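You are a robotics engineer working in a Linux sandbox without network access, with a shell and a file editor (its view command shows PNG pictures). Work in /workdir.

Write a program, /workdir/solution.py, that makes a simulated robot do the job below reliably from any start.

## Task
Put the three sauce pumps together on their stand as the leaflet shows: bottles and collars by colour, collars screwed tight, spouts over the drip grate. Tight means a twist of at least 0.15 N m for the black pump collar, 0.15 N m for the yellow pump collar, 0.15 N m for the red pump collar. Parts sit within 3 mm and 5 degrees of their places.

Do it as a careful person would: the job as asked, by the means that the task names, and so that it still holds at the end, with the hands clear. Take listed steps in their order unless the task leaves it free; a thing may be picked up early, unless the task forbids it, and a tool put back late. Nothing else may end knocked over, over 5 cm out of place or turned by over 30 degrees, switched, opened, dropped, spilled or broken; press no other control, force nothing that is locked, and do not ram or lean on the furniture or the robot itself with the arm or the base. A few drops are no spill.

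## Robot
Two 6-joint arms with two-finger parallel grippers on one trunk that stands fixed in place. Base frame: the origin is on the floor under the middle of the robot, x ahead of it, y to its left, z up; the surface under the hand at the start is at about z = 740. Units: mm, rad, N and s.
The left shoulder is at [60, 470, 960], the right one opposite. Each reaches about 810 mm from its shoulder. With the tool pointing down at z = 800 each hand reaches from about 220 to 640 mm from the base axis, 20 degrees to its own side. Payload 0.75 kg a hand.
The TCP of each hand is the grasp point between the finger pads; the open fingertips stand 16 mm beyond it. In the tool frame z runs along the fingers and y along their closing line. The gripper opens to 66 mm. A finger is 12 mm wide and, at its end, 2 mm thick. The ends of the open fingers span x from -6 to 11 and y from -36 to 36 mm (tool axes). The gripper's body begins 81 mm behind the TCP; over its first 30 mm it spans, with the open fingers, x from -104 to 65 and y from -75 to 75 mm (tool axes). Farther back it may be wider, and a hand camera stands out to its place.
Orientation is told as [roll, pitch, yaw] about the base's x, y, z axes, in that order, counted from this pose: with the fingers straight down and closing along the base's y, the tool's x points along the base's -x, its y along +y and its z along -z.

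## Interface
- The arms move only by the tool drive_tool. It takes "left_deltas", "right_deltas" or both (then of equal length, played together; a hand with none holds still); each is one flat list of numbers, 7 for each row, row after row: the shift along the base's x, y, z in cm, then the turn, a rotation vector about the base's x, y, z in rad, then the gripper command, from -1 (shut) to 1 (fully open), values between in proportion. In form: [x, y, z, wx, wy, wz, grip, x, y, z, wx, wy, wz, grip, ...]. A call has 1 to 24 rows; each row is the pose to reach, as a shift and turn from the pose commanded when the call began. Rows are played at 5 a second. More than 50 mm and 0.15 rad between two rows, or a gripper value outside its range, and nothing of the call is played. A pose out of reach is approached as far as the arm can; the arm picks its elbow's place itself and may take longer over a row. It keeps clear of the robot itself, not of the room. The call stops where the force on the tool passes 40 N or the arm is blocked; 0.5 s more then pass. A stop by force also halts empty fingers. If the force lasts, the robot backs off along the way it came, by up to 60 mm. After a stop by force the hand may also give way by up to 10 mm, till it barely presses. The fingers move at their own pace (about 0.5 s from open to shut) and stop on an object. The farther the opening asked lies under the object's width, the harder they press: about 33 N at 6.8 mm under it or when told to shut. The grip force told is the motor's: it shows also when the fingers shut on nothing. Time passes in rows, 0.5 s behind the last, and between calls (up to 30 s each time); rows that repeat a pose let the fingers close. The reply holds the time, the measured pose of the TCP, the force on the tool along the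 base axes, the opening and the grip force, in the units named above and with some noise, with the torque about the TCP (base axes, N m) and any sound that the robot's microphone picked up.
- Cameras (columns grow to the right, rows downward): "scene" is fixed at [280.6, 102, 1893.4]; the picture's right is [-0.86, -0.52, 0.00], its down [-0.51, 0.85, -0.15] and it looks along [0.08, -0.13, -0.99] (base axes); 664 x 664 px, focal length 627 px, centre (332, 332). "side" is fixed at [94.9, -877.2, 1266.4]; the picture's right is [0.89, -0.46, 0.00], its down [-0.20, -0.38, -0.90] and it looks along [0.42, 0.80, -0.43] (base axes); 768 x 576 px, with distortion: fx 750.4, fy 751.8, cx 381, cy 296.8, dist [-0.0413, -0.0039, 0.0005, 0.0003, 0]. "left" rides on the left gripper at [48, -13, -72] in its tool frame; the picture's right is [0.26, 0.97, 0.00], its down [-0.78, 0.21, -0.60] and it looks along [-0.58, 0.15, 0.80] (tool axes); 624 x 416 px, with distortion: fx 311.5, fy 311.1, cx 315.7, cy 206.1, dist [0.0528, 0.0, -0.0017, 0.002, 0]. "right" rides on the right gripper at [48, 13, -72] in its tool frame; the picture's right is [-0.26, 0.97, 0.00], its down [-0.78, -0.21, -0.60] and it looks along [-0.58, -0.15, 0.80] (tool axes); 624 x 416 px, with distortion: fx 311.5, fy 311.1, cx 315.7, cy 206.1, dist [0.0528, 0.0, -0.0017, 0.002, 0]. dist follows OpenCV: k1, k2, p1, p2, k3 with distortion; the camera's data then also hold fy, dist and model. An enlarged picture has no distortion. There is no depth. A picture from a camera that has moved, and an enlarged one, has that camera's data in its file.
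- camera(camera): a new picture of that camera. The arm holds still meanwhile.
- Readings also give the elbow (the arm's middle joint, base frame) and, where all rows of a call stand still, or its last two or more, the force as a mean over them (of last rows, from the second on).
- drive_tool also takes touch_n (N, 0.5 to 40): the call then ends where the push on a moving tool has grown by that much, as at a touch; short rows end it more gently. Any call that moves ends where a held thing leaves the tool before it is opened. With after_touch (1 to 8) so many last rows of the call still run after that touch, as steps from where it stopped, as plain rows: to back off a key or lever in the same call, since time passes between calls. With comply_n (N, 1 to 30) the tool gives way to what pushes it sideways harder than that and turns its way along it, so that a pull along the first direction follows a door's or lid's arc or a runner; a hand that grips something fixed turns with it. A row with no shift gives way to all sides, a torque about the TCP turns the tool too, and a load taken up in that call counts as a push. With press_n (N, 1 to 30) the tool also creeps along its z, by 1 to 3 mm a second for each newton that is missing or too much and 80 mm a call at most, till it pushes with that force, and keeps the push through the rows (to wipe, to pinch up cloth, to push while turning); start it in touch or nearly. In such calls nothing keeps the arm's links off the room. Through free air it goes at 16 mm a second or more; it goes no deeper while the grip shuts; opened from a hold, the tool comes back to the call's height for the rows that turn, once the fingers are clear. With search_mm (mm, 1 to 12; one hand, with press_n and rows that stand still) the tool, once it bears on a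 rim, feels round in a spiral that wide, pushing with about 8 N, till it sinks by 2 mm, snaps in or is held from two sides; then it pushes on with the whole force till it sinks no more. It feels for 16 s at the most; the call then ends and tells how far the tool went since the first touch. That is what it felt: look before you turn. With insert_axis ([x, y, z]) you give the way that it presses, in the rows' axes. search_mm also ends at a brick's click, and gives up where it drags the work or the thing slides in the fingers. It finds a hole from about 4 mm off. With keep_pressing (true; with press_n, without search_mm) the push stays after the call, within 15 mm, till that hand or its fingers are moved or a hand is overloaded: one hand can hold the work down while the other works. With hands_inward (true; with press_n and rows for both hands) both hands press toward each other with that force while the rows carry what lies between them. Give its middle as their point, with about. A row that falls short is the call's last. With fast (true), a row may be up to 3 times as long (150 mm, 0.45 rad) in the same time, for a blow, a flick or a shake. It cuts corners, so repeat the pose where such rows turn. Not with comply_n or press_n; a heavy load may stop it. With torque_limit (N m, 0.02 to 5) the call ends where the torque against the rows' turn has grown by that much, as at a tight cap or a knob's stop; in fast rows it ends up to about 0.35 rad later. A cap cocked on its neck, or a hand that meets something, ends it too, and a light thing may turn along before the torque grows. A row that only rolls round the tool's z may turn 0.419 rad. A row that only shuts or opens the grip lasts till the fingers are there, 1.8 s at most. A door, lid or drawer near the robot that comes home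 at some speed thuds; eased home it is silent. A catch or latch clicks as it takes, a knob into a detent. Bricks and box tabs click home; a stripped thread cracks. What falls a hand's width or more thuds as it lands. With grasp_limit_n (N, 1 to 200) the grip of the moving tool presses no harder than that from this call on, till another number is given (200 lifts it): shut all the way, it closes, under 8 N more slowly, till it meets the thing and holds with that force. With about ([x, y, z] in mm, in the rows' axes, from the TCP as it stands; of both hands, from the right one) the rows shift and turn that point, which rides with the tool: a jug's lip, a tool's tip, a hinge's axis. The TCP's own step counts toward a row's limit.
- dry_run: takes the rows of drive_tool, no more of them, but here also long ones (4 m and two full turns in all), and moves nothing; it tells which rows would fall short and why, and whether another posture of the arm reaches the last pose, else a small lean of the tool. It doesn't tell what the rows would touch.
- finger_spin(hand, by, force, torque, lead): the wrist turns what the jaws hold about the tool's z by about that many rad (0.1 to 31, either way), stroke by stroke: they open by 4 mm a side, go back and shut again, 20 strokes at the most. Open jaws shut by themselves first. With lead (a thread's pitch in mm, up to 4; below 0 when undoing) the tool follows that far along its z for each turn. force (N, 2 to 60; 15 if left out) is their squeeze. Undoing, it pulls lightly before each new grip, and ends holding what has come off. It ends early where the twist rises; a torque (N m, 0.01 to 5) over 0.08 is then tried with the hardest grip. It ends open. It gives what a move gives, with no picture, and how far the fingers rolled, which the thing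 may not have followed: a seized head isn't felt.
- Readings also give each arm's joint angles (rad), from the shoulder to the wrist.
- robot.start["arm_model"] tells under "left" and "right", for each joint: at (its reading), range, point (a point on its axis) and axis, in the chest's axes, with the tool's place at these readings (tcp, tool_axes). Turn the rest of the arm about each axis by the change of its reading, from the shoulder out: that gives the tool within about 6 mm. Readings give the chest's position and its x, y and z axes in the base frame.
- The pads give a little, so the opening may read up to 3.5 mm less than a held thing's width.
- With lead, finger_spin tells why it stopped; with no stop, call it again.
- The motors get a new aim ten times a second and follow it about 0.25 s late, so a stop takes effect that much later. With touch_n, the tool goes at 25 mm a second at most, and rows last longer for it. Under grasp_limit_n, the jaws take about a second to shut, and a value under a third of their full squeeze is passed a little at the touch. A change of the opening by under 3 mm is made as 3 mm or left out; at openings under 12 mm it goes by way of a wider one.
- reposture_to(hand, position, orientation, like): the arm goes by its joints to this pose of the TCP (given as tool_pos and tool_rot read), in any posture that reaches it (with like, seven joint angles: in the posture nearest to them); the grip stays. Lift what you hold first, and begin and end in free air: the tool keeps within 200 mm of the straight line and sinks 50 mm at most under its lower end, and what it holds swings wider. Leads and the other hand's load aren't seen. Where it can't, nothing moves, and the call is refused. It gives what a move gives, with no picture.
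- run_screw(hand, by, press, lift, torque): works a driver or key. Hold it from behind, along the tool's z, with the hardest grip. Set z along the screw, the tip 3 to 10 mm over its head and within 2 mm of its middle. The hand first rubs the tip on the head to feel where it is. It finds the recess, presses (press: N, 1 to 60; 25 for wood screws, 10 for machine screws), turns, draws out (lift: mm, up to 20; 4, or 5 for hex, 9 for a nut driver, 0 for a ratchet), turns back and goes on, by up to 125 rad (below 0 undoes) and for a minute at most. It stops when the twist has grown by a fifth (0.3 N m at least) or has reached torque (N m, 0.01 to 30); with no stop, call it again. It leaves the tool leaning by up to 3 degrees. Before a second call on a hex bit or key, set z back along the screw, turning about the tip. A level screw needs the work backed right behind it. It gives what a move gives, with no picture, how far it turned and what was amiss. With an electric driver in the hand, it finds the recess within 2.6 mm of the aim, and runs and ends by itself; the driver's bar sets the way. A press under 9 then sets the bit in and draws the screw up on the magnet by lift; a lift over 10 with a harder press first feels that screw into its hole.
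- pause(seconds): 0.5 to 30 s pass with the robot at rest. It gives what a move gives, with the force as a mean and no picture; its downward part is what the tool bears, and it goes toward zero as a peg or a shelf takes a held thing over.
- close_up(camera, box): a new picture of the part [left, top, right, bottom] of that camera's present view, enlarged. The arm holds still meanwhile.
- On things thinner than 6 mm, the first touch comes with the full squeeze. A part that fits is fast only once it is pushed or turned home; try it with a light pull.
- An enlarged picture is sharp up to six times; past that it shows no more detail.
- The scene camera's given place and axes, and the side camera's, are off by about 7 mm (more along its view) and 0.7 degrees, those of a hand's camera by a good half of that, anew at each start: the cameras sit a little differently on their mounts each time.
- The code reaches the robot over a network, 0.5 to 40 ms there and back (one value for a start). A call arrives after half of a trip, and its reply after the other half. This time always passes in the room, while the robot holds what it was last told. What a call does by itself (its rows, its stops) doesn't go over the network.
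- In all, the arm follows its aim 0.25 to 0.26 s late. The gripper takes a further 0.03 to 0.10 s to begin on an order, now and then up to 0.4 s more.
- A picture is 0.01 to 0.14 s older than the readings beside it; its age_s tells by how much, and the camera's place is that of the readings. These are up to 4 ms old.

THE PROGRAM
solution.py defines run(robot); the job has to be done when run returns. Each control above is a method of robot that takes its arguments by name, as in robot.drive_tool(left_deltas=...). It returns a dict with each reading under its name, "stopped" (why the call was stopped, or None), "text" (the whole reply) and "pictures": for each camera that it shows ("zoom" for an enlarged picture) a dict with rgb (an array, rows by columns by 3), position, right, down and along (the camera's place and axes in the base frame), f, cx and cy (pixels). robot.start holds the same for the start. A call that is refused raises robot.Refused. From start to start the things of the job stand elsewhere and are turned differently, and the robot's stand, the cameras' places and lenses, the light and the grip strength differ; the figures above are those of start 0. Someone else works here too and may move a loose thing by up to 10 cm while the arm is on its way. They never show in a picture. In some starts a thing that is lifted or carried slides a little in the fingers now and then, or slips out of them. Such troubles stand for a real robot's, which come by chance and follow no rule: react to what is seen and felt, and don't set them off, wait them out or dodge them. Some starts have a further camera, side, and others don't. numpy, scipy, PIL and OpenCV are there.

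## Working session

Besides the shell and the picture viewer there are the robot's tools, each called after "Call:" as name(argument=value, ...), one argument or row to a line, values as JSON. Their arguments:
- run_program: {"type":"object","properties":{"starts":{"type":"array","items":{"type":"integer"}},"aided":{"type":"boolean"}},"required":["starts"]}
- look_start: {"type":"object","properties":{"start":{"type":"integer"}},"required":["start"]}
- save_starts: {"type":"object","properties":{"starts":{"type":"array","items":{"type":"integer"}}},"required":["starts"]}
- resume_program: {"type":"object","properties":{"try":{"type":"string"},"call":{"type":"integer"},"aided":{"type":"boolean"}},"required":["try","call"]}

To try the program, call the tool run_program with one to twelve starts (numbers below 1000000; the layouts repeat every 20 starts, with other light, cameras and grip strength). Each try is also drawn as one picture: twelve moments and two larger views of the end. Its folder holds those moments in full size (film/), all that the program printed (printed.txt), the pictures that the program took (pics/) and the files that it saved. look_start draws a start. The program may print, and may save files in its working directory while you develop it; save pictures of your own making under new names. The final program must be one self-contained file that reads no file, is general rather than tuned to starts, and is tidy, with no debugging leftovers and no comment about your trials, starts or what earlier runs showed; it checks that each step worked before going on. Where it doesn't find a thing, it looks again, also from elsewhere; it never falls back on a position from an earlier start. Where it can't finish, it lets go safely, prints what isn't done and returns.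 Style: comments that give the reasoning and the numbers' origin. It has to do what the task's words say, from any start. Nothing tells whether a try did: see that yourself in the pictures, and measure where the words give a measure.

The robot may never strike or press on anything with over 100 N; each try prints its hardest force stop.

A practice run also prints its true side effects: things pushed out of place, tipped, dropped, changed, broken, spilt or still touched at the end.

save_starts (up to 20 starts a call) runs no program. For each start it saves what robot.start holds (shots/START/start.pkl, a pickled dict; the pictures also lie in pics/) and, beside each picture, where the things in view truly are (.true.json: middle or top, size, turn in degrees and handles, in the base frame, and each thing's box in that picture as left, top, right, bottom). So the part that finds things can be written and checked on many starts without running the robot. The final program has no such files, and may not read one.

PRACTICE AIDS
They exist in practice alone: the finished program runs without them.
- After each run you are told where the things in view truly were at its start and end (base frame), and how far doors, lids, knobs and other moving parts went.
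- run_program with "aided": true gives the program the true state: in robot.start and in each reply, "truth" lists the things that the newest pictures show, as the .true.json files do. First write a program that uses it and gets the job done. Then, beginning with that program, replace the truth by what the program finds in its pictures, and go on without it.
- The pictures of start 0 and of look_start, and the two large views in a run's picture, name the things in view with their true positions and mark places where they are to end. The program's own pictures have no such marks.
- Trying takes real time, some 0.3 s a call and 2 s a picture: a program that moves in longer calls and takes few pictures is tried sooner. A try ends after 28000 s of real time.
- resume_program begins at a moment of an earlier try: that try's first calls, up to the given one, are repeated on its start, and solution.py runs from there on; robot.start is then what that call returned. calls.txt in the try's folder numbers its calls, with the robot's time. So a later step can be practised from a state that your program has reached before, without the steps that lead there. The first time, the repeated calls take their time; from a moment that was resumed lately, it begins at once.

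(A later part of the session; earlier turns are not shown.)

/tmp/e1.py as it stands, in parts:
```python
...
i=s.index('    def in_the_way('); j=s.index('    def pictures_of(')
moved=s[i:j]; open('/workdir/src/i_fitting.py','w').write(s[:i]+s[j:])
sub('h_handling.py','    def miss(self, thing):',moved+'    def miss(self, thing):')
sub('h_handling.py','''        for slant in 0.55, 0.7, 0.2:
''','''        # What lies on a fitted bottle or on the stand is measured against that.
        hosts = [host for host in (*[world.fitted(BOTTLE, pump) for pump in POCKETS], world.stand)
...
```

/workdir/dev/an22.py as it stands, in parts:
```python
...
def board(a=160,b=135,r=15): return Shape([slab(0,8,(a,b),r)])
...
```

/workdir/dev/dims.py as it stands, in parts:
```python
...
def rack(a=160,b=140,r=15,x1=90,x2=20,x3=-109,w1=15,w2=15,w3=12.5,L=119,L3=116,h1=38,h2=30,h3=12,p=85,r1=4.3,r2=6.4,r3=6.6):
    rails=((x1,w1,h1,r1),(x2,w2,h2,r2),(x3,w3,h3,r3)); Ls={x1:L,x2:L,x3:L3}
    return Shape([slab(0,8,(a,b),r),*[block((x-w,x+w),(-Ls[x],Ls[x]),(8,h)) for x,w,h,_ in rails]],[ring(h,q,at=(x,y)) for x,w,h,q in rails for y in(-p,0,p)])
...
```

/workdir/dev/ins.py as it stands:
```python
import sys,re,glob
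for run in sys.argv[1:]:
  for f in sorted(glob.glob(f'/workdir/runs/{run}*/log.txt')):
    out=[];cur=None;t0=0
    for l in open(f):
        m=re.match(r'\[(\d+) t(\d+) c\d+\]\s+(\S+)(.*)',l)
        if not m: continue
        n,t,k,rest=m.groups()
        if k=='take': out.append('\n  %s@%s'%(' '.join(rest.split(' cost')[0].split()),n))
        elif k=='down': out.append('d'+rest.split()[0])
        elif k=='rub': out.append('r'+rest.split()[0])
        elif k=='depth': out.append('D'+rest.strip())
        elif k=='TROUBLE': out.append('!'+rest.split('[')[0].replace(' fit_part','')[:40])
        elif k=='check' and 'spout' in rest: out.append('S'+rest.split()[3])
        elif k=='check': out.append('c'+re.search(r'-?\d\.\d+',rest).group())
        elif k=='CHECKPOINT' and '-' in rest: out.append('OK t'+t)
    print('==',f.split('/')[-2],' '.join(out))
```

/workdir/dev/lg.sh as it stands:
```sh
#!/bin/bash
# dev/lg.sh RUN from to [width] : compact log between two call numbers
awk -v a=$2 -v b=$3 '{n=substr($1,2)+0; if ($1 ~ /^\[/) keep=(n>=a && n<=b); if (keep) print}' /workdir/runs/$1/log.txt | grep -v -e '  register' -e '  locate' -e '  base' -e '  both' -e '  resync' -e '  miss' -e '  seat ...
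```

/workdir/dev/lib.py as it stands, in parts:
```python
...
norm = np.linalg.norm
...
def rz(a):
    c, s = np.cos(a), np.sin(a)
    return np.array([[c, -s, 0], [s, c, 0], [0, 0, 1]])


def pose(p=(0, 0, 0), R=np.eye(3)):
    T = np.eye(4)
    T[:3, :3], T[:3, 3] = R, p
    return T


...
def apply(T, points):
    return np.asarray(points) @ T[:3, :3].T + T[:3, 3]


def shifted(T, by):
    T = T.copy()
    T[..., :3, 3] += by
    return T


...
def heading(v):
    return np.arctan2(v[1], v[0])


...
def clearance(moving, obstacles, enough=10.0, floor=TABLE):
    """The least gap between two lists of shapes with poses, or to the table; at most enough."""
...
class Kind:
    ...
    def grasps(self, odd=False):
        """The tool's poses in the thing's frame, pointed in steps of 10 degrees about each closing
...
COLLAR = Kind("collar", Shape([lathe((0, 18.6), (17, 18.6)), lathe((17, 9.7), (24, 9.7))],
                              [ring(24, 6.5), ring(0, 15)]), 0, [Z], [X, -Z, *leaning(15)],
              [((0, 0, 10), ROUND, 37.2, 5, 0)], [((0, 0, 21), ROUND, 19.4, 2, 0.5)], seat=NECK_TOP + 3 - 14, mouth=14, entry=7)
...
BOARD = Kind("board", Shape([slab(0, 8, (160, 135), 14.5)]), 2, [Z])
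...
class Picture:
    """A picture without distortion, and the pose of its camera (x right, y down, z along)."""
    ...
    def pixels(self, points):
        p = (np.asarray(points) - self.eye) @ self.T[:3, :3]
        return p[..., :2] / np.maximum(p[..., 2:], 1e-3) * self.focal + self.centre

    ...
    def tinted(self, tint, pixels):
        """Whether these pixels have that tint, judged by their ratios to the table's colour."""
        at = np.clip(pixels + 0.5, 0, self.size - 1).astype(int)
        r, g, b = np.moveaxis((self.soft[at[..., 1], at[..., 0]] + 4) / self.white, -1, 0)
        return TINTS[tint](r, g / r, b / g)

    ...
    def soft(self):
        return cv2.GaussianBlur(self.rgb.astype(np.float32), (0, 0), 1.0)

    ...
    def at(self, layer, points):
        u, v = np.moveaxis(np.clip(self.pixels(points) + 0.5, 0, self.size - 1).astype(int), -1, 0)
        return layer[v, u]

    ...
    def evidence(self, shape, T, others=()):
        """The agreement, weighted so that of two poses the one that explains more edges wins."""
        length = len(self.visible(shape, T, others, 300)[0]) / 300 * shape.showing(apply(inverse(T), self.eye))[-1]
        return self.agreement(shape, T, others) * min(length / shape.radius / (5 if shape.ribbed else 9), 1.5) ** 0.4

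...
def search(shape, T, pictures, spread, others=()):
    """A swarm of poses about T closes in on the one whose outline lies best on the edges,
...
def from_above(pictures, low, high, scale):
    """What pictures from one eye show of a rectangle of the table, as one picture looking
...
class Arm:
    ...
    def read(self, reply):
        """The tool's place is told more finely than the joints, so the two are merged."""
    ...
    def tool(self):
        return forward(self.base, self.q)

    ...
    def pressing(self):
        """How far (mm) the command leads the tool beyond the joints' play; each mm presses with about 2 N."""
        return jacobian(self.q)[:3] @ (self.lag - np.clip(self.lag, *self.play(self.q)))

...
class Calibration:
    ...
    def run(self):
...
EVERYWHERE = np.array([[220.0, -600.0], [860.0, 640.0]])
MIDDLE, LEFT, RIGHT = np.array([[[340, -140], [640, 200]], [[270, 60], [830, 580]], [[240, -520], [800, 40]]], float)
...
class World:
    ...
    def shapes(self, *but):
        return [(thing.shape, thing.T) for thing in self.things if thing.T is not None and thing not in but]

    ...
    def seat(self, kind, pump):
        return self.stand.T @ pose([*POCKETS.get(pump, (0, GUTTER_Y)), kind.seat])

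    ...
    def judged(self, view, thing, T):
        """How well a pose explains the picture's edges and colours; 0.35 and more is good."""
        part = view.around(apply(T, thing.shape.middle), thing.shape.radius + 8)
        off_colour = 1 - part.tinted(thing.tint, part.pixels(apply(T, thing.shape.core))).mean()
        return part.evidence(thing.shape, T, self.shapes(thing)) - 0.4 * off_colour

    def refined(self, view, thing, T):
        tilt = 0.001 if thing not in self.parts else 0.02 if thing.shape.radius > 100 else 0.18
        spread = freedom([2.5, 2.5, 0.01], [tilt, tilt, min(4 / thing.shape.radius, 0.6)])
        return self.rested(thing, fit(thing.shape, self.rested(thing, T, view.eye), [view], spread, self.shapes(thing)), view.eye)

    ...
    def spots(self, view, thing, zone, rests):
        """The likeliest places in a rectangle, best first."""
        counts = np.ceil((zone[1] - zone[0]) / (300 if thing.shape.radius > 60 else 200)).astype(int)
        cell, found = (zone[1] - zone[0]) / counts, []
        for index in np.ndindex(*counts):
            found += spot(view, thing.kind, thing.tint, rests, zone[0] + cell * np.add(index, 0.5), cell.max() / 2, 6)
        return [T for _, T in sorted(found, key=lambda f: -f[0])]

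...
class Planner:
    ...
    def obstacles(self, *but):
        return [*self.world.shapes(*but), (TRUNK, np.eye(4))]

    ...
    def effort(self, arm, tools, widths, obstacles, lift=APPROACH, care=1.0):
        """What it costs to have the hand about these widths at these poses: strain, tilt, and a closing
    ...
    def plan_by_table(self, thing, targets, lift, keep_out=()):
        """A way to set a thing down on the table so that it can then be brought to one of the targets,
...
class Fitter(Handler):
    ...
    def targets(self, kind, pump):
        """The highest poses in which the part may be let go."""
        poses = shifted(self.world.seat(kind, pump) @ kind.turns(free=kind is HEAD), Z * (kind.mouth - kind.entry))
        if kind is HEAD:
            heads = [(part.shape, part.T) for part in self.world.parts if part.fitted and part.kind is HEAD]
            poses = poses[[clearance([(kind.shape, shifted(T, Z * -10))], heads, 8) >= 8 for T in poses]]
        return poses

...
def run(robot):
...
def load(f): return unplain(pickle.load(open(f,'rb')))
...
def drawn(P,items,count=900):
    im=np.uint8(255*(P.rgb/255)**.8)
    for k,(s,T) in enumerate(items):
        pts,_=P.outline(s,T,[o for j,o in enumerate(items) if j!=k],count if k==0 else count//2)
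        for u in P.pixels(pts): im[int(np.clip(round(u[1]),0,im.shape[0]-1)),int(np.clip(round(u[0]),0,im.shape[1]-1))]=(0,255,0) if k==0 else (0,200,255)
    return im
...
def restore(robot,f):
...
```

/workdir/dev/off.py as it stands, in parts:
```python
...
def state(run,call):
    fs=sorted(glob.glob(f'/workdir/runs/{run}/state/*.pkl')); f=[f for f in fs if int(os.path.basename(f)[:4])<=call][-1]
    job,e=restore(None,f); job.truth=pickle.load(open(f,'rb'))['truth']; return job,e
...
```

```bash
cd /workdir/dev; cat > t2.py <<'E'
from off import *
import json,re,sys
def tiles(run,job,upto=45):
    ps=[]
    W=job.scene.whole
    for f in sorted(glob.glob(f'/workdir/runs/{run}/pics/*_zoom.json')):
        d=json.load(open(f)); n=int(os.path.basename(f).split('_')[0])
        if n<=upto and d['position'][2]>1700: ps.append((n,f,d))
    return ps
job,e=state('053_start107',999)
ps=tiles('053_start107',job); print([(n,d.get('f'),d.get('cx'),d.get('cy')) for n,f,d in ps]); print(ps[0][2])
print(job.world.board.T,job.world.rack.T)
E
python3 t2.py; sed -n 1,22p ../src/e_calibration.py; grep -c close_up ../runs/053_start107/trace.txt; sed -n 26,40p ../runs/053_start107/trace.txt | cut -c1-80
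```

```text
[(4, 555.1, 332.0, 332.0), (5, 1235.2, 97.9, -74.8), (34, 2220.4, 1328.0, 664.0), (35, 2220.4, 1328.0, 0.0), (36, 2220.4, 1328.0, -664.0), (37, 2220.4, 664.0, 664.0), (38, 2220.4, 664.0, 0.0), (39, 2220.4, 664.0, -664.0), (40, 2220.4, 0.0, 664.0), (41, 2220.4, 0.0, 0.0), (42, 2220.4, 0.0, -664.0), (43, 2220.4, -664.0, 664.0), (44, 2220.4, -664.0, 0.0), (45, 2220.4, -664.0, -664.0)]
{'position': [630.8, -20.4, 1825.0], 'right': [0.3239, 0.9461, 0.0], 'down': [0.9196, -0.3148, -0.235], 'along': [-0.2223, 0.0761, -0.972], 'f': 555.1, 'cx': 332.0, 'cy': 332.0, 'age_s': 0.043}
[[   1.      0.08    0.    432.22]
 [  -0.08    1.      0.   -234.17]
 [  -0.     -0.      1.    740.01]
 [   0.      0.      0.      1.  ]] [[   1.      0.08   -0.    428.29]
 [  -0.08    1.      0.   -237.55]
 [   0.     -0.      1.    740.04]
 [   0.      0.      0.      1.  ]]


# ---------------------------------------------------------------------------
# Calibration. The hands lie degrees off their readings, but constant offsets of
# the joints and of the cameras' mounts explain that to a third of a pixel. They
# are found by looking at the leaflet's print from several postures.
# ---------------------------------------------------------------------------

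class SceneCamera:
    def __init__(self, robot):
        self.robot = robot
        self.whole = Picture.of(robot.start["pictures"]["scene"], told_pose(robot.start["pictures"]["scene"]))

    def enlarged(self, box):
        return Picture.of(self.robot.close_up(camera="scene", box=box)["pictures"]["zoom"], self.whole.T)

    def picture(self, centre=None, half=None):
        """The whole view, or an enlargement that shows half (mm) to all sides of a point."""
        return self.enlarged(self.whole.box(centre, half))

    def tiles(self, low, high):
        """Fourfold enlargements that cover a rectangle of the table."""
109
#26 t41.4 drive_tool {'left_deltas': 24, 'right_deltas': 24} l:[180.4, 705.8, 10
#27 t43.6 drive_tool {'left_deltas': 8, 'right_deltas': 8} l:[124.3, 697.8, 1072
#28 t43.6 close_up {'camera': 'scene'}   
#29 t43.6 close_up {'camera': 'scene'}   
#30 t43.6 close_up {'camera': 'scene'}   
#31 t43.6 close_up {'camera': 'scene'}   
#32 t43.6 close_up {'camera': 'scene'}   
#33 t43.6 close_up {'camera': 'scene'}   
#34 t43.6 close_up {'camera': 'scene'}   
#35 t43.6 close_up {'camera': 'scene'}   
#36 t43.6 close_up {'camera': 'scene'}   
#37 t43.6 close_up {'camera': 'scene'}   
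#38 t43.6 close_up {'camera': 'scene'}   
#39 t43.6 close_up {'camera': 'scene'}   
#40 t74.6 reposture_to {'hand': 'left', 'position': [124.08506039035629, 693.192
```

View /workdir/runs/053_start107/pics/000_scene.png

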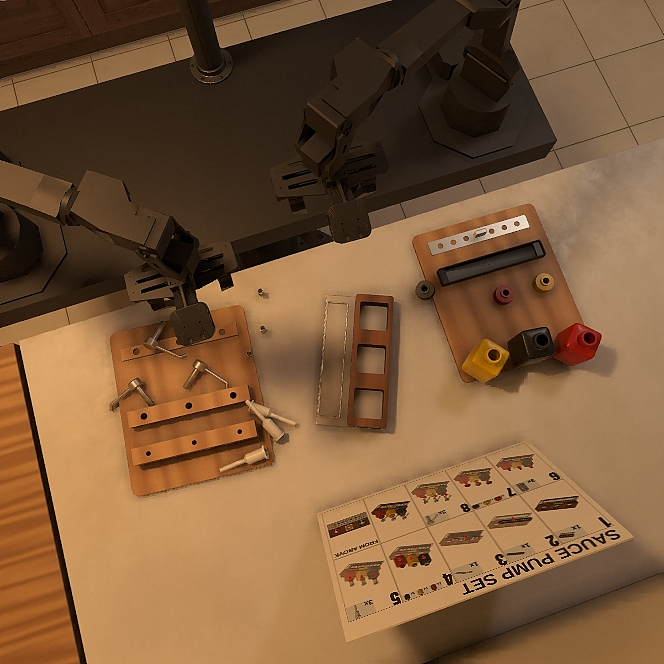

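```bash
cd /workdir/dev; cat > sv.py <<'E'
from off import *
import json
def tiles(run,job):
    ps=[]
    for f in sorted(glob.glob(f'/workdir/runs/{run}/pics/*_zoom.json')):
        d=json.load(open(f))
        if d['position'][2]>1700 and abs(d['f']/job.scene.whole.focal-4)<.01:
            if any((p.centre==[d['cx']-.5,d['cy']-.5]).all() for p in ps): break
            ps.append(Picture(cv2.imread(f[:-4]+'png')[:,:,::-1].copy(),d['f'],[d['cx']-.5,d['cy']-.5],job.scene.whole.T))
    return ps
if __name__=='__main__':
    job,e=state('053_start107',30); ps=tiles('053_start107',job); w=job.world
    views=[from_above(ps, EVERYWHERE[0] - 30, EVERYWHERE[1] + 30, s) for s in (2.0,1.0)]
    print(views[0].white)
    sp=w.spots(views[1],w.board,LEFT,[Z])
    for T in sp[:5]:
        R=w.refined(views[0],w.board,T); part=views[0]
        px=part.pixels(apply(R,BOARD.shape.core)); at=np.int_(np.clip(px,0,part.size-1)); c=np.median((part.soft[at[:,1],at[:,0]]+4)/part.white,0)
        print(T[:2,3],heading(T[:3,0]),R[:2,3],w.judged(views[0],w.board,R),part.evidence(BOARD.shape,R),part.tinted('wood',px).mean(),c[0],c[1]/c[0],c[2]/c[1])
    print([(i['name'],i['centre'],i['yaw']) for i in job.truth if 'board' in i['name'] or 'rack' in i['name'] or 'tray' in i['name']])
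    cv2.imwrite('/workdir/pics/a.png',cv2.resize(views[1].rgb,None,fx=.6,fy=.6)[:,:,::-1])
E
python3 sv.py
```

```text
[195. 148. 101.]
[364.17 418.12] -6.123233995736766e-17 [364.44 419.22] 0.0835943880269128 0.24396478579969116 0.5833333333333334 0.778980705065605 0.7932022852477832 0.8052550840963684
[411.99 418.12] -0.022123891926688684 [411.39 418.27] 0.11551295022717378 0.35617351235417277 0.375 0.7772407727363781 0.7995180474832475 0.755155152829422
[402.03 418.12] -0.022123891926688684 [411.35 418.27] 0.1128606112159743 0.3530839989057978 0.375 0.7790686974158654 0.7966897103338718 0.7560579310719908
[437.9  440.04] 1.548672434868208 [439.7  440.52] 0.1468473582064182 0.33599919742176976 0.5 0.7827093271108774 0.7596392910022814 0.8202547006587907
[437.9  394.21] 1.548672434868208 [438.78 393.14] 0.08621100961766481 0.27852944848529776 0.5 0.7639612442407853 0.7721389962093899 0.7486199926830895
[]
```

```bash
cd /workdir; for r in runs/049_* runs/050_* runs/051_* runs/053_*; do grep -m1 survey $r/log.txt | sed 's/.*survey //' | awk '{printf "%s/%s/%s ", substr($1,7),substr($2,6),substr($3,7)}'; done; echo; grep -n "core" src/b_shapes.py; cd dev; cat > t3.py <<'E'
from sv import *
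job,e=state('053_start107',30); ps=tiles('053_start107',job); w=job.world
views=[from_above(ps, EVERYWHERE[0] - 30, EVERYWHERE[1] + 30, s) for s in (2.0,1.0)]
v=views[1]; T=pose([411.39,418.27,740],rz(-.022))
u,vv=np.meshgrid(np.arange(v.size[0]),np.arange(v.size[1])); m=v.tinted('wood',np.stack([u,vv],-1))
a=drawn(v,[(BOARD.shape,T)]); b=a.copy(); b[m]=(255,0,255)
cv2.imwrite('/workdir/pics/a.png',np.hstack([a[200:,:520],b[200:,:520]])[:,:,::-1])
E
python3 t3.py
```

```text
// // // // // // // // // // // // // // // // // // // // // // // // // // // // // // 0.69/0.81/0.59 0.7/0.78/0.3 0.7/0.79/0.4 0.71/0.75/0.47 0.72/0.78/0.54 0.73/0.54/0.5 0.66/0.55/0.42 0.72/0.64/0.46 0.63/0.58/0.51 0.69/0.71/0.51 0.76/0.72/0.44 0.68/0.71/0.49 
76:    def core(self):
```

View /workdir/pics/a.png

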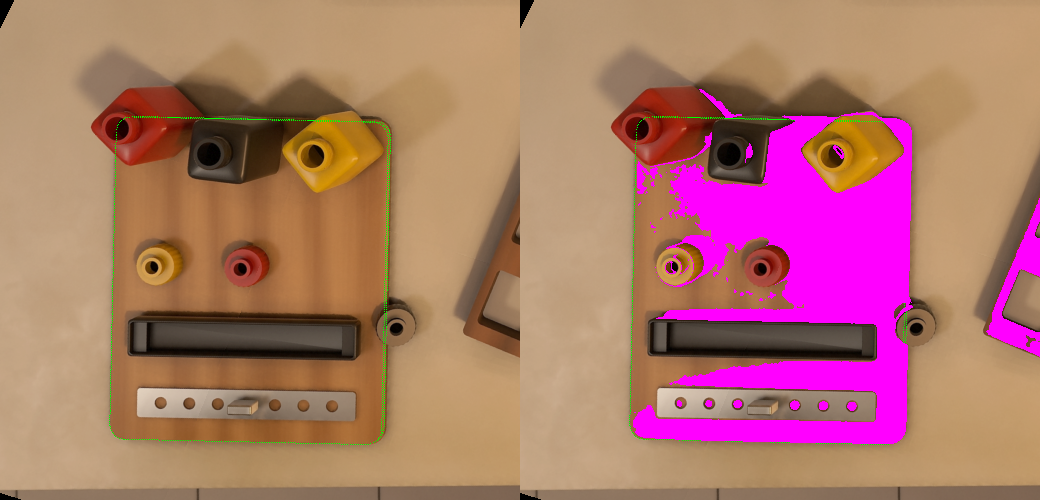

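```bash
cd /workdir; dev/lg.sh 053_start114 1986 2500 130 | grep -e take -e TROUBLE -e CHECK -e plans| head -14; cd dev; cat > t1.py <<'E'
from off import *
job,e=state('053_start114',1680); w=job.world; P=job.planner
part=[p for p in w.parts if p.name=='black collar'][0]; part.T=pose([485,187,748])
print('front',w.front[:3,3],heading(w.front[:3,0]))
t=job.targets(COLLAR,'black')
stops,costs=P.stops(part,[Z]); print(len(stops))
g,wd,own=COLLAR.grasps(); around=P.obstacles(part)
a=job.arms['right']
pl=np.unique(stops[:,:3,3].round(),axis=0); d=norm((pl-a.base)[:,:2],axis=1); dl=norm((pl-job.arms['left'].base)[:,:2],axis=1)
ends=own+P.effort(a,t@g[:,None],wd[:,None],around,27).min(1)
for p,dd,ddl in zip(pl,d,dl):
    if dd<760 and ddl<760:
        T=pose(p-2*Z); r=P.effort(a,T@g,wd,around); l=P.effort(job.arms['left'],T@g,wd,around)
        print(p,round(dd),round(ddl),'right %.1f %.1f left %.1f'%(r.min(),(r+ends).min(),l.min()))
E
python3 t1.py
```

```text
[1986] take black collar left cost -0.97 tool [461.08 183.63 771.72] [-0. -0. -1.] grasp [ 1.53 1.29 21. ] 57.2 0.0
[2028] TROUBLE fit_part the collar cannot be brought to its place ['fit_part']
[2041] plans [None]
[2046] take black collar left cost -0.67 tool [460.56 183.91 769.01] [-0. -0. -1.] grasp [ 1. 1.73 21. ] 57.2 0.0
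[2086] plans [None]
[2091] take black collar left cost -0.68 tool [457.98 183.38 770.57] [ 0. -0. -1.] grasp [ 1.29 1.53 21. ] 57.2 0.0
[2129] plans [None]
[2135] take black collar left cost -0.7 tool [435.98 184.22 770.31] [ 0. 0. -1.] grasp [ 1.29 1.53 21. ] 57.2 0.0
[2172] plans [None]
[2178] take black collar left cost -0.67 tool [436.31 183.92 770.29] [ 0. -0. -1.] grasp [ 1.53 1.29 21. ] 57.2 0.0
[2211] plans [None]
[2216] take black collar left cost -0.64 tool [460.85 183.02 770.31] [-0. -0. -1.] grasp [ 1. 1.73 21. ] 57.2 0.0
[2257] plans [None]
[2262] take black collar left cost 2.66 tool [429.47 216.42 770.32] [ 0.06 -0.16 -0.98] grasp [-3.36 -1.94 20.49] 57.2 0.0
front [312.41 -53.27 740.07] -0.00817723613152796
901
[ 382. -164.  742.] 440 708 right 0.0 0.1 left inf
[ 407. -164.  742.] 458 720 right 0.0 0.1 left inf
[434. 161. 750.] 731 481 right inf inf left 0.0
[434. 186. 750.] 753 465 right inf inf left 0.0
[458.  61. 742.] 660 567 right 0.2 0.4 left 0.0
[459. 161. 750.] 744 500 right inf inf left 0.0
[483.  60. 742.] 675 585 right 0.1 0.4 left 0.0
[484. 160. 750.] 756 520 right inf inf left 0.0
[508.  35. 742.] 671 620 right inf inf left 0.1
[508.  60. 742.] 690 603 right 0.8 1.2 left 0.0
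[533.  35. 742.] 688 638 right inf inf left 0.1
[533.  60. 742.] 706 621 right inf inf left 0.1
[558.  10. 742.] 687 674 right inf inf left 0.1
[558.  35. 742.] 705 657 right inf inf left 0.2
[558.  60. 742.] 723 640 right inf inf left 0.1
[583.  10. 742.] 705 692 right inf inf left 0.8
[583.  35. 742.] 723 676 right inf inf left 0.1
[583.  60. 742.] 740 660 right inf inf left 0.2
[608. -16. 742.] 707 728 right inf inf left inf
[608.   9. 742.] 723 712 right inf inf left inf
[608.  34. 742.] 740 696 right inf inf left 0.8
[608.  59. 742.] 757 680 right inf inf left 0.5
[633. -16. 742.] 726 747 right inf inf left inf
[633.   9. 742.] 742 731 right inf inf left inf
[633.  34. 742.] 758 715 right inf inf left inf
```

```bash
cd /workdir; dev/lg.sh 053_start114 2262 2800 130 | grep -e take -e TROUBLE -e CHECK -e plans -e look| head -14; cd dev; cat > t1.py <<'E'
from off import *
job,e=state('053_start114',1680); w=job.world; P=job.planner
part=[p for p in w.parts if p.name=='black collar'][0]; part.T=pose([485,187,748])
t=job.targets(COLLAR,'black')
for p in ([458,61],[483,60],[508,60],[433,70],[400,90],[380,100],[350,100],[350,80],[440,90]):
    T=pose([*p,740]); print(p,round(clearance([(COLLAR.shape,shifted(T,2*Z))],w.shapes(part),60)),[(lambda pl:pl and (pl.arm.hand,round(pl.cost,1)))(P.plan(part,t,27,start=T,daring=d)) for d in (0,1,2)])
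o=P.plan
def plan(thing,targets,lift=45,extra=0.,start=None,daring=0):
    r=o(thing,targets,lift,extra,start,daring); print('plan',len(targets),np.isfinite(extra).sum(),daring,r and (r.arm.hand,r.target[:3,3],round(r.cost,2))); return r
P.plan=plan
P.plan_by_table(part,t,27)
E
python3 t1.py
```

```text
[2262] look black collar left 2 0.48 [430.87 212.8 761.83] [-0. 0. 1.] [-0.1 0.66 1.37 1.15 -0.84 -9.88]
[2262] take black collar left cost 2.66 tool [429.47 216.42 770.32] [ 0.06 -0.16 -0.98] grasp [-3.36 -1.94 20.49] 57.2 0.0
[2300] plans [('right', 1.58)]
[2309] look black collar right 2 0.63 [413.72 138.79 764.41] [0.01 0.02 1. ] [ 3.92 3.1 4.11 -0.16 -0.13 -7.35]
[2309] take black collar right cost 2.43 tool [408.76 133.81 771.13] [ 0.53 0.53 -0.66] grasp [ 5.47 -4.59 18.6 ] 57.2 0.0
[2322] CHECKPOINT above 2322
[2348] CHECKPOINT in 2348
[2353] TROUBLE fit_part the collar cannot be brought to its place ['fit_part']
[2419] CHECKPOINT collar-black 2419
[2419] plans [('left', 0.66)]
[2424] look yellow collar left 2 0.54 [545.22 294.86 760.83] [0. 0. 1.] [ 3.67 7.87 0.28 1.27 -1.1 4.48]
[2424] take yellow collar left cost 0.66 tool [548.52 299.31 768.54] [-0.38 -0.52 -0.77] grasp [-4.24 3.56 19.71] 57.2 0.0
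[2440] CHECKPOINT above 2440
[2473] CHECKPOINT in 2473
[458, 61] 2 [None, None, ('right', np.float64(0.3))]
[483, 60] 2 [None, None, ('right', np.float64(0.4))]
[508, 60] 2 [None, None, ('right', np.float64(0.6))]
[433, 70] 2 [None, ('right', np.float64(1.3)), ('right', np.float64(0.2))]
[400, 90] 2 [None, ('right', np.float64(0.3)), ('right', np.float64(0.2))]
[380, 100] -5 [('right', np.float64(0.4)), ('right', np.float64(0.2)), ('right', np.float64(0.2))]
[350, 100] 2 [('right', np.float64(0.1)), ('right', np.float64(0.1)), ('right', np.float64(0.1))]
[350, 80] 2 [('right', np.float64(0.1)), ('right', np.float64(0.1)), ('right', np.float64(0.1))]
[440, 90] 2 [('right', np.float64(1.1)), ('right', np.float64(1.3)), ('right', np.float64(0.4))]
plan 901 309 0 ('left', array([458.34,  60.54, 742.07]), np.float64(1.18))
plan 18 1 0 None
plan 901 303 0 ('left', array([458.34,  60.54, 742.07]), np.float64(1.19))
plan 18 1 0 None
plan 901 295 0 ('left', array([458.34,  60.54, 742.07]), np.float64(1.22))
plan 18 1 0 None
plan 901 291 0 ('left', array([483.34,  60.33, 742.07]), np.float64(1.24))
plan 18 1 0 None
plan 901 284 0 ('left', array([508.14,  35.13, 742.07]), np.float64(1.44))
plan 18 1 0 None
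plan 901 282 1 ('left', array([508.14,  35.13, 742.07]), np.float64(1.45))
plan 18 1 0 None
plan 901 279 1 ('left', array([508.14,  35.13, 742.07]), np.float64(1.69))
plan 18 1 0 None
plan 901 276 1 ('left', array([459.37, 185.53, 750.07]), np.float64(2.39))
plan 18 1 0 None
plan 901 263 1 ('left', array([459.37, 185.53, 750.07]), np.float64(2.41))
plan 18 1 0 None
plan 901 251 1 ('left', array([459.37, 185.53, 750.07]), np.float64(2.42))
plan 18 1 0 None
plan 901 243 2 ('left', array([459.37, 185.53, 750.07]), np.float64(2.42))
plan 18 1 0 None
plan 901 231 2 ('left', array([459.37, 185.53, 750.07]), np.float64(2.44))
plan 18 1 0 None
plan 901 220 2 ('left', array([460.39, 310.53, 750.07]), np.float64(2.5))
plan 18 1 0 None
plan 901 208 2 ('left', array([460.39, 310.53, 750.07]), np.float64(2.52))
plan 18 1 0 None
plan 901 194 2 ('left', array([460.39, 310.53, 750.07]), np.float64(2.52))
plan 18 1 0 None
plan 901 636 0 ('left', array([484.37, 185.33, 750.07]), np.float64(-0.98))
```

```bash
cd /workdir; python3 dev/ins.py 053_start105 053_start106 053_start108 053_start111 053_start114 053_start104 | grep -v -e 'OK t[0-9]* *$xx' | awk '/^==/{print; next} /d[0-9]/{print}' | sed 's/OK t[0-9]*//; s/  */ /g' | awk '/^==/{printf "\n%s\n",$2; next} {n=gsub(/ D/," D"); if (n>1 || $0 ~ /!/) print; else printf "ok(%s) ", $1}' | cut -c1-260
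```

```text
053_start105
ok(black) ok(yellow) ok(red) ok(barrel) ok(barrel) ok(barrel) ok(spring)  spring right@644 d8.5 D-0.8 d9.3 D-0.1 d8.9 D0.1 d8.4 D0.3 d1.3 D8.3 c0.59 
ok(spring) ok(black) ok(yellow) ok(red) ok(head) ok(head) ok(head) 
053_start106
 black bottle left@170 d25.3 D2.4 d24.4 D4.5 D27.9 c0.54 
ok(yellow) ok(barrel) ok(barrel) ok(spring)  spring right@647 d6.0 D0.4 ! the right arm cannot go straight to ! the spring cannot be put in as it is he ! the spring cannot be put in as it is he 
 spring right@797 d8.0 D-0.6 d8.4 D0.0 d0.3 D7.1 c0.1 
ok(black) ok(yellow) ok(red)  head right@1179 d22.8 D-0.7 d22.7 D-1.6 d24.0 D-2.3 d22.4 D-1.2 d22.9 D-1.2 d6.0 D16.3 c0.68 S23.4 S0.9 
ok(head)  head right@1392 d0.1 D3.8 D7.3 c0.63 S-21.5 S-0.8 S-2.7 S-0.4 S-0.8 S-2.7 S-0.4 OK t1974 S-0.3 S-0.4 S-0.8

053_start108
 black bottle left@277 d25.3 D2.4 d0.1 D28.1 c0.61 
ok(red) ok(barrel) ok(barrel)  spring right@727 d7.0 D-1.2 d-0.0 D5.8 c-0.0 
ok(spring)  spring right@843 d8.3 D-0.6 d10.4 D-0.7 d10.4 D-1.0 d8.7 D-0.3 d-1.0 D7.2 c0.41 
ok(black) ok(yellow)  red collar left@1173 d10.0 r7.2 r1.9 c0.6 c0.6 c0.62 c0.6 ! the fingers slipped off the collar c0.55 c0.59 
 head right@1318 d1.3 D19.3 c0.76 S-101.5 S-2.5 S0.0 ! the head is not where it was seen 
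ok(head) 
053_start111
 black bottle left@288 d25.8 D2.4 d26.2 D2.0 d27.2 D1.1 d28.3 D0.5 d25.6 D2.7 d26.2 D2.3 d-0.0 D28.4 c0.61 
 yellow bottle left@452 d25.8 D2.4 d25.6 D2.3 d27.4 D0.6 d26.9 D1.4 d25.8 D2.3 d5.6 D23.1 c0.55 
 red bottle left@590 d27.5 D1.0 d27.5 D1.0 d32.3 D0.2 d26.4 D1.7 d29.6 D0.7 d1.1 D27.4 c0.58 
ok(barrel) ok(barrel) ok(barrel) ok(spring) ok(spring)  spring right@1037 d18.8 D-2.4 d7.6 D7.0 c0.37 
 black collar left@1102 d9.7 r6.7 r5.5 r1.6 c0.61 c0.59 c0.48 c0.45 ! the fingers slipped off the collar c0.55 c0.57 
ok(yellow) ok(red)  head right@1525 d22.1 D-1.2 d-0.5 D21.2 c0.57 S-22.0 S0.8 
 head right@1608 d20.2 D0.4 d20.8 D-0.6 d0.4 D20.5 c0.73 S-101.5 S-0.6 S1.9 S-0.3 S-0.6

053_start114
 black bottle right@291 d23.2 D4.6 D4.5 d24.5 D4.4 D4.5 d26.0 D2.4 d25.4 D2.1 d24.3 D5.4 D6.5 d27.7 D1.9 d25.3 D2.6 d26.6 D1.7 ! the black bottle does not go in d28.3 D-0.2 d29.4 D-0.6 d29.0 D-0.7 d28.7 D0.5 d28.3 D1.1 d25.8 D1.6 d25.6 D1.4 d25.7 D2.3 ! the bl
 black bottle right@733 d20.0 D8.4 D28.5 c0.69 
ok(yellow) ok(barrel) ok(barrel) ok(spring)  spring right@1181 d3.7 D2.9 d4.3 D5.6 c0.33 
 spring right@1254 d10.5 D0.1 d10.2 D1.4 d10.6 D0.5 d10.7 D1.6 d9.1 D0.5 d9.8 D0.3 d8.7 D0.1 d7.5 D2.9 ! the spring does not go in d10.0 D-3.1 d9.8 D-3.5 d11.3 D-3.2 d4.4 D-1.9 d10.0 D-4.5 d10.0 D-1.4 d9.9 D-4.4 d5.2 D-2.0 ! the spring does not go in ! the spr
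ok(spring)  black collar right@2309 d7.1 r2.2 c0.62 ! the collar cannot be brought to its pla c0.6 c0.61 c0.58 c0.58 
ok(yellow)  red collar left@2537 d5.9 r1.8 c0.6 c0.71 c0.62 c0.62 c0.64 ! the head is not where it was seen ! the head is not where it was seen ! the head is not where it was seen 
 head right@2708 d21.8 D-0.7 d22.2 D-0.9 d21.5 D-0.6 d21.8 D-0.6 d21.2 D-0.2 d22.0 D-1.8 d23.5 D-0.8 d21.4 D-0.7 ! the head does not go in d20.8 D-0.4 d22.3 D0.1 d22.8 D-0.1 d22.8 D-1.2 d22.2 D-1.2 d22.2 D-0.9 d22.6 D-0.8 d21.9 D-0.4 ! the head does not go in 
 head right@3122 d18.2 D-3.0 d18.0 D-2.8 d4.0 D11.9 c0.69 S62.8 S-0.2 
 head right@3257 d20.2 D0.1 d0.8 D21.3 c0.5 S62.0 S-1.4 S-2.9 S0.9 S-1.4 S-2.9 S0.1 OK t4382 S0.2 S1.0 S-1.2

053_start104
ok(black)  barrel right@357 d74.2 D2.1 d71.6 D6.4 D75.7 c0.81 
ok(spring) ok(spring) ok(spring) ok(black) ok(yellow) ok(red)  head left@2107 d10.2 D-1.4 d0.4 D9.3 c0.62 S-99.4 S-0.4 
 head right@2193 d1.2 D14.4 c0.7 S140.0 S-77.6 S-2.4 S-0.5 ! the head is not where it was seen 
 head right@2369 d16.4 D-1.7 d17.1 D-1.8 d17.0 D-2.1 d17.3 D-2.1 d16.8 D-2.3 d-0.3 D16.1 c0.67 S59.4 S3.3 S-0.5 S-1.6 S-3.4 S-0.5 S-3.4 S0.7 OK t3434 S-2.0 S0.7 S-0.1
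```

```bash
cd /workdir; for a in "053_start111 300 720" "053_start114 300 420" "053_start106 1190 1330" "053_start104 2380 2500" "053_start105 650 760" "053_start108 850 950"; do set -- $a; echo == $a; dev/lg.sh $1 $2 $3 400 | grep -e 'sight' -e 'down' | sed -e 's/TRUE.*//' -e 's/.*to seat//' -e 's/.* down \([-0-9.]*\) .*(\([^)]*\))\]$/ DOWN \2/' | awk '/DOWN/{print p, $0; getline; printf "      after%s\n",$0} {p=$0}' | paste - - | sed 's/  */ /g' | head -7; done
```

```text
== 053_start111 300 720
 [ -0.96 0.87 -38.84 0.26 0.73 0.11] DOWN 0.7, 0.1, -2.2, 3	 after [ -0.64 0.84 -25.61 0.05 -0.13 0.98] 
 [ 0.24 1.34 -39.92 0.05 0.25 -0.13] DOWN 0.3, 0.5, -1.8, 5	 after [ -0.11 0.5 -25.98 0.17 -0.15 1.12] 
 [ -0.79 2.05 -38.83 0.22 0.31 -0.96] DOWN 0.9, -1.0, -0.8, 4	 after [ -1.56 2.42 -26.97 0.84 0.38 -0.29] 
 [ 0.79 1.23 -38.66 0.13 0.06 0.03] DOWN 0.1, 0.2, 0.3, 3	 after [ -0.46 1.05 -27.48 0.08 0.13 -0.51] 
 [ 0.1 -0.1 -37.55 -0.04 -0.04 -0.55] DOWN 0.6, 0.5, -2.4, 4	 after [ -0.25 0.43 -25.27 0.23 -0.01 0.77] 
 [ 0.09 0.98 -39.08 0.23 0.04 0.13] DOWN -0.0, 0.8, -1.8, 4	 after [ 0.19 0.35 -25.67 0.04 -0.2 0.57] 
 [ -0.7 0.14 -38.4 0.1 0.44 0.5 ] DOWN 0.8, 0.1, -2.2, 1	 after [ -0.87 0.98 -25.64 0.13 0.14 -0.1 ] 
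== 053_start114 300 420
 [ 0.49 -2. -41.53 -1.32 -0.5 0.96] DOWN 0.9, 0.4, -4.8, 5	 after [ -0.31 -2.29 -23.37 -0.36 -0.23 -2.36] 
 [ 1.17 0.48 -38.8 0.32 -0.14 -0.16] DOWN 0.4, 0.9, -3.5, 5	 after [ -0.18 -1.32 -23.64 -0.06 0.18 -1.58] 
 [ 1.31 -1.58 -37.64 -1.72 0.48 -0.12] DOWN 0.9, 0.6, -2.0, 4	 after [ -0.33 -1.54 -25.64 -0.24 0.22 -1.36] 
 [ 2.47 -0.03 -39.89 -0.1 -0.93 0.88] DOWN 0.5, 0.3, -2.6, 4	 after [ 0.7 -1.12 -25.77 1.23 -1.46 -1.05] 
== 053_start106 1190 1330
 [ -0.72 1.82 -33.19 -0.91 0.63 0.93] DOWN 0.2, -0.8, 1.8, 3	 after [ 0.49 3.61 -21.72 1. -0.94 0.51] 
 [ -0.17 2.64 -32.42 -0.72 0.17 0.1 ] DOWN -0.8, -0.1, 1.7, 4	 after [ 0.74 2.05 -22.6 0.04 -0.21 0.7 ] 
 [ 0.01 1.49 -31.56 -0.5 0.09 0.45] DOWN -0.1, 0.5, 3.0, 8	 after [ 0.87 2.03 -23.3 0.24 -0.63 0.09] 
 [ -0.07 2.53 -29.19 -0.34 0.33 0.18] DOWN -0.2, 0.2, 1.4, 5	 after [ 1.05 2.27 -22.15 0.19 -0.3 -0.5 ] 
 [ 1.45 1.8 -32.67 -0.08 -0.13 0.87] DOWN 0.3, 0.1, 1.9, 4	 after [ 0.09 2.3 -22.24 -0.45 0.23 -0.68] 
 [ -0.07 1.54 -31.84 -0.32 0.23 -0.16] DOWN -0.4, -0.8, -15.0, 4	 after [-1.47 0.03 -4.7 -0.81 1.21 1.75] 
== 053_start104 2380 2500
 [ 0.42 -0.6 -32.2 0.23 -0.08 0.51] DOWN 0.7, 1.4, 2.4, 8	 after [ 0.63 -0.42 -22.67 0.03 -1.33 0.97] 
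 [ 0.84 2.39 -28.79 0.41 -0.15 -0.15] DOWN 0.4, 0.8, 3.1, 7	 after [ 0.32 0.24 -22.79 0.11 -0.32 -0.22] 
 [ -0.61 -0.59 -31.43 -0.77 0.25 -0.5 ] DOWN 0.4, 1.0, 3.0, 7	 after [ 1.14 0.53 -23.08 0.1 -0.49 0.39] 
 [ -2.26 -0.11 -31.36 0.51 0.83 -0.25] DOWN 0.1, 0.4, 3.3, 8	 after [ 1.49 0.72 -23.09 0.42 -0.43 0.55] 
 [ -0.89 0.11 -29.61 -0.79 0.09 -0.28] DOWN 0.0, 0.8, 2.8, 8	 after [ 1.25 0.3 -23.26 0.16 -0.2 0.07] 
== 053_start105 650 760
 [ -0.47 0.27 -40.85 1.02 -0.81 0.09] DOWN 0.4, 0.0, 0.5, 3	 after [ -1.23 -0.05 -33.79 1.52 0.52 -0.09] 
 [ 0.58 -0.1 -41.17 -1.29 -1.2 0.14] DOWN 0.4, 0.2, -0.7, 3	 after [ -1.32 -0.45 -33.14 1.08 0.94 0.21] 
 [ -0.33 0.51 -42.94 1.63 -0.45 0.1 ] DOWN 0.4, 0.8, -0.1, 5	 after [ -1.29 -0.69 -32.86 -1.86 0.14 0.22] 
 [ -0.46 -1.59 -44.95 -1.86 0.84 -0.02] DOWN 0.0, 0.5, -0.6, 4	 after [ -0.47 -0.98 -32.75 -1.47 0.71 -0.15] 
 [ 0.83 -1.92 -44.81 0.06 0.06 -0.06] DOWN 0.8, 0.6, -7.7, 4	 after [ -0.4 0.02 -24.72 1.52 -2.24 0.22] 
== 053_start108 850 950
 [ 1.11 2. -39.81 0.36 3.37 -0.01] DOWN 0.5, 0.4, 2.3, 7	 after [ 0.28 1.04 -33.64 3.41 -3.36 -0.01] 
 [ 0.75 0.41 -44.11 -1.16 -1.51 -0.17] DOWN 0.3, 0.3, 1.4, 4	 after [ 0.34 1.06 -33.69 1.86 -1.21 0.06] 
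 [ 0.27 1.01 -44.04 -0.34 0.57 -0.04] DOWN 0.0, 1.3, 1.4, 4	 after [ 0.99 -0.18 -34.04 0.07 -2.14 -0.18] 
 [ 0.77 2.91 -42.34 0.15 0.55 -0.01] DOWN 0.9, 0.5, 0.7, 3	 after [ -0.45 -0.35 -33.35 0.27 -0.46 0.09] 
```

```bash
cd /workdir/dev; cat pl.py; python3 pl.py 2>&1 | tail -30; grep -n "^def " ../src/a_geometry.py | tr '\n' ' '; sed -n '/^def jacobian/,/^$/p;/^def nudged/,/^$/p' ../src/a_geometry.py
```

```text
from off import *
rows=[]
for f in sorted(glob.glob('/workdir/runs/05[23]_*/state/*_above.pkl')):
    d=pickle.load(open(f,'rb'))
    for h,a in d['arms'].items():
        if a['sure']>0: rows.append((a['motors'],a['lag'],a['way'],h==d['extra']['arm'],h,f))
print(len(rows))
Q,L,W=(np.array([r[k] for r in rows]) for k in range(3)); hold=np.array([r[3] for r in rows])
def lever(q):
    # dz/dq of the hand's mass, the wrist and the elbow
    J=jacobian(q,(0,0,-110))[2]; Jw=jacobian(q,(0,0,-HAND))[2]; Jx=jacobian(q,(10,0,-110))[2]-J
    return J,Jw,Jx
V=np.array([lever(q) for q in Q])
M=np.array([Arm.play(None,q) for q in Q])
for j in range(6):
    for w in (-1,1):
        m=(W[:,j]==w)&hold
        res=(L[m,j]-M[m,(w+1)//2,j])*1000
        A=np.c_[np.ones(m.sum()),V[m,0,j]/100] if j>2 else np.c_[np.ones(m.sum()),V[m,0,j]/100,V[m,1,j]/100]
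        c=np.linalg.lstsq(A,L[m,j]*1000,rcond=None)[0]; r2=L[m,j]*1000-A@c
        print(j,w,m.sum(),'model res mean %.1f sd %.1f'%(res.mean(),res.std()),'fit',c.round(1),'sd %.1f'%r2.std(),'lever range',V[m,0,j].min().round(),V[m,0,j].max().round())
479
0 -1 23 model res mean -0.9 sd 2.3 fit [-3.9  0.   0. ] sd 2.3 lever range 0.0 0.0
0 1 26 model res mean -0.7 sd 2.0 fit [2.3 0.  0. ] sd 2.0 lever range 0.0 0.0
1 -1 7 model res mean 1.7 sd 2.0 fit [-1.3 15.2 -7.1] sd 1.8 lever range -627.0 -418.0
1 1 255 model res mean 0.8 sd 9.9 fit [ 2.5 -0.6  1.9] sd 9.9 lever range -653.0 -384.0
2 -1 36 model res mean -3.6 sd 8.7 fit [ 1.9 -4.5 11.2] sd 8.5 lever range -331.0 -233.0
2 1 22 model res mean 0.6 sd 7.3 fit [10.4  0.6  2.9] sd 7.3 lever range -343.0 -241.0
3 -1 20 model res mean -3.0 sd 8.5 fit [-3.9  9.7] sd 7.5 lever range -68.0 73.0
3 1 31 model res mean 1.2 sd 3.5 fit [2.8 9.3] sd 2.7 lever range -38.0 72.0
4 -1 32 model res mean 0.5 sd 4.9 fit [-3.5  2. ] sd 4.8 lever range -35.0 68.0
4 1 21 model res mean 1.9 sd 5.9 fit [3.1 7.5] sd 5.8 lever range -32.0 23.0
5 -1 35 model res mean -1.5 sd 4.0 fit [-4.  0.] sd 4.0 lever range 0.0 0.0
5 1 18 model res mean 1.5 sd 6.5 fit [4.5 0. ] sd 6.5 lever range 0.0 0.0
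33:def unit(v): 38:def rotation(vector): 42:def rotvec(R): 46:def rx(a): 51:def ry(a): 56:def rz(a): 61:def pose(p=(0, 0, 0), R=np.eye(3)): 67:def inverse(T): 71:def apply(T, points): 75:def shifted(T, by): 81:def backed(T, distance): 86:def nudged(T, step): 91:def turn_about(point, R): 95:def gap(A, B): 100:def frame(z, x): 107:def angle(a, b): 111:def heading(v): 115:def wrap(a, period=2 * np.pi): 136:def links(base, q): 144:def forward(base, q): 148:def posture(base, T): 163:def posture_near(base, T, like): 167:def jacobian(q, point=(0, 0, 0)): 173:def workable(q, spare=0.08): 180:def strain(q, spare=0.12): def nudged(T, step):
    """T shifted by step[:3] and turned about its own origin by step[3:] (base axes)."""
    return pose(T[:3, 3] + step[:3], rotation(step[3:]) @ T[:3, :3])

def jacobian(q, point=(0, 0, 0)):
    """How a point of the tool shifts, and how the tool turns, with each joint."""
    T = forward(0, q) @ pose(point)
    return np.column_stack([gap(T, forward(0, q + 1e-5 * d) @ pose(point)) / 1e-5 for d in np.eye(6)])
```

```bash
cd /workdir/dev; cat > t4.py <<'E'
from off import *
import re
for f in sorted(glob.glob('/workdir/runs/05[23]_*/log.txt')):
    L=open(f).read().split('\n'); run=f.split('/')[-2]; o=[]
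    for i,l in enumerate(L):
        if '  slid' in l:
            n=int(l[1:].split()[0]); v=np.array(re.search(r'slid \[(.*?)\]',l).group(1).split(),float)
            st=sorted(glob.glob(f'/workdir/runs/{run}/state/{n:04d}_in.pkl'))
            if not st: continue
            job,e=restore(None,st[0]); a=job.arms[e['arm']]; seat=e['seat']
            ahead=-seat[:3,0]*np.sign(seat[:3,0]@a.tool[:3,0]); side=np.cross(Z,ahead)
            c=next((x for x in L[i:i+25] if '] check' in x),'')
            s=next((x for x in L[i:i+25] if '  seated' in x),'')
            o.append('%s %.1f/%.1f p%.0f ->%s'%(a.load.name[:3],-v[:3]@ahead,-v[:3]@side,a.pressing@ahead,s.split('seated')[-1]))
    print(run[-3:],' | '.join(o[:5]))
E
python3 t4.py
```

```text
t82 gut 1.8/1.1 p0 -> 0.7 1.0 | gra 0.5/1.8 p1 -> 4.3 1.4
t89 gut 6.8/0.8 p0 -> 5.2 2.6 | gut -0.7/0.0 p4 -> 0.3 0.4 | gra 1.7/3.2 p2 -> 1.9 1.4
t90 gut 0.0/-1.0 p4 -> 0.9 1.0 | gra -0.1/0.0 p0 -> -0.1 1.7
t93 gut 2.8/1.1 p0 -> 2.8 1.4 | gra 1.3/-1.5 p1 -> 2.3 2.1
t96 gut -0.9/-2.0 p4 -> 4.6 1.1 | gra 3.5/-3.1 p3 -> -0.7 2.7
t98 gut -3.9/0.4 p5 -> 2.6 0.9 | gra -2.1/0.1 p3 -> 7.2 1.4 | gra 2.5/1.1 p1 -> 6.6 3.2 | gra 1.6/-1.3 p2 -> 6.7 2.1 | gra 3.5/1.5 p1 -> 4.9 5.3
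100 gut 4.8/0.9 p0 -> 3.4 1.1 | gra 4.8/-0.0 p-0 -> 6.4 6.1 | gra 4.4/-0.1 p0 -> 6.2 5.8 | gra 1.9/-0.6 p4 -> 5.9 1.9 | gra 5.0/-0.4 p1 -> 6.5 4.6
101 gut 2.4/-0.8 p9 -> 0.5 1.2 | gra 2.6/-0.9 p5 -> 1.5 2.0
103 gut 2.1/1.0 p8 -> -0.0 0.2 | gra 2.8/1.5 p4 -> -0.3 2.1
104 gut 4.7/-1.2 p6 -> 0.9 1.2 | gra 4.3/-0.9 p4 -> 0.2 2.1
105 gut 4.6/0.8 p0 -> -2.2 1.0 | gra 1.7/1.2 p6 -> -0.4 1.7
106 gut 2.2/-1.0 p4 -> 0.1 1.3 | gra 3.6/0.2 p3 -> -0.1 1.8
107 gut 3.8/-0.2 p5 -> 0.6 1.7 | gra 3.1/-0.9 p3 -> -0.2 1.5
108 gut 1.9/0.9 p5 -> 0.1 1.4 | gra 5.8/0.6 p1 -> 6.2 5.8 | gra 2.0/0.6 p3 -> 0.1 1.3
111 gut 2.8/0.2 p3 -> -0.4 0.6 | gra 2.9/2.1 p3 -> 5.7 3.6 | gra 1.4/-1.0 p7 -> 0.1 2.3
112 gut -0.0/-1.2 p10 -> 0.1 1.5 | gra 1.9/-0.1 p9 -> 0.0 1.3
114 gut 3.3/0.2 p4 -> 0.7 1.2 | gra 4.7/-1.0 p4 -> 0.3 1.4
115 gut 2.0/0.4 p5 -> 1.6 0.9 | gra 4.2/0.6 p7 -> 0.6 1.3
```

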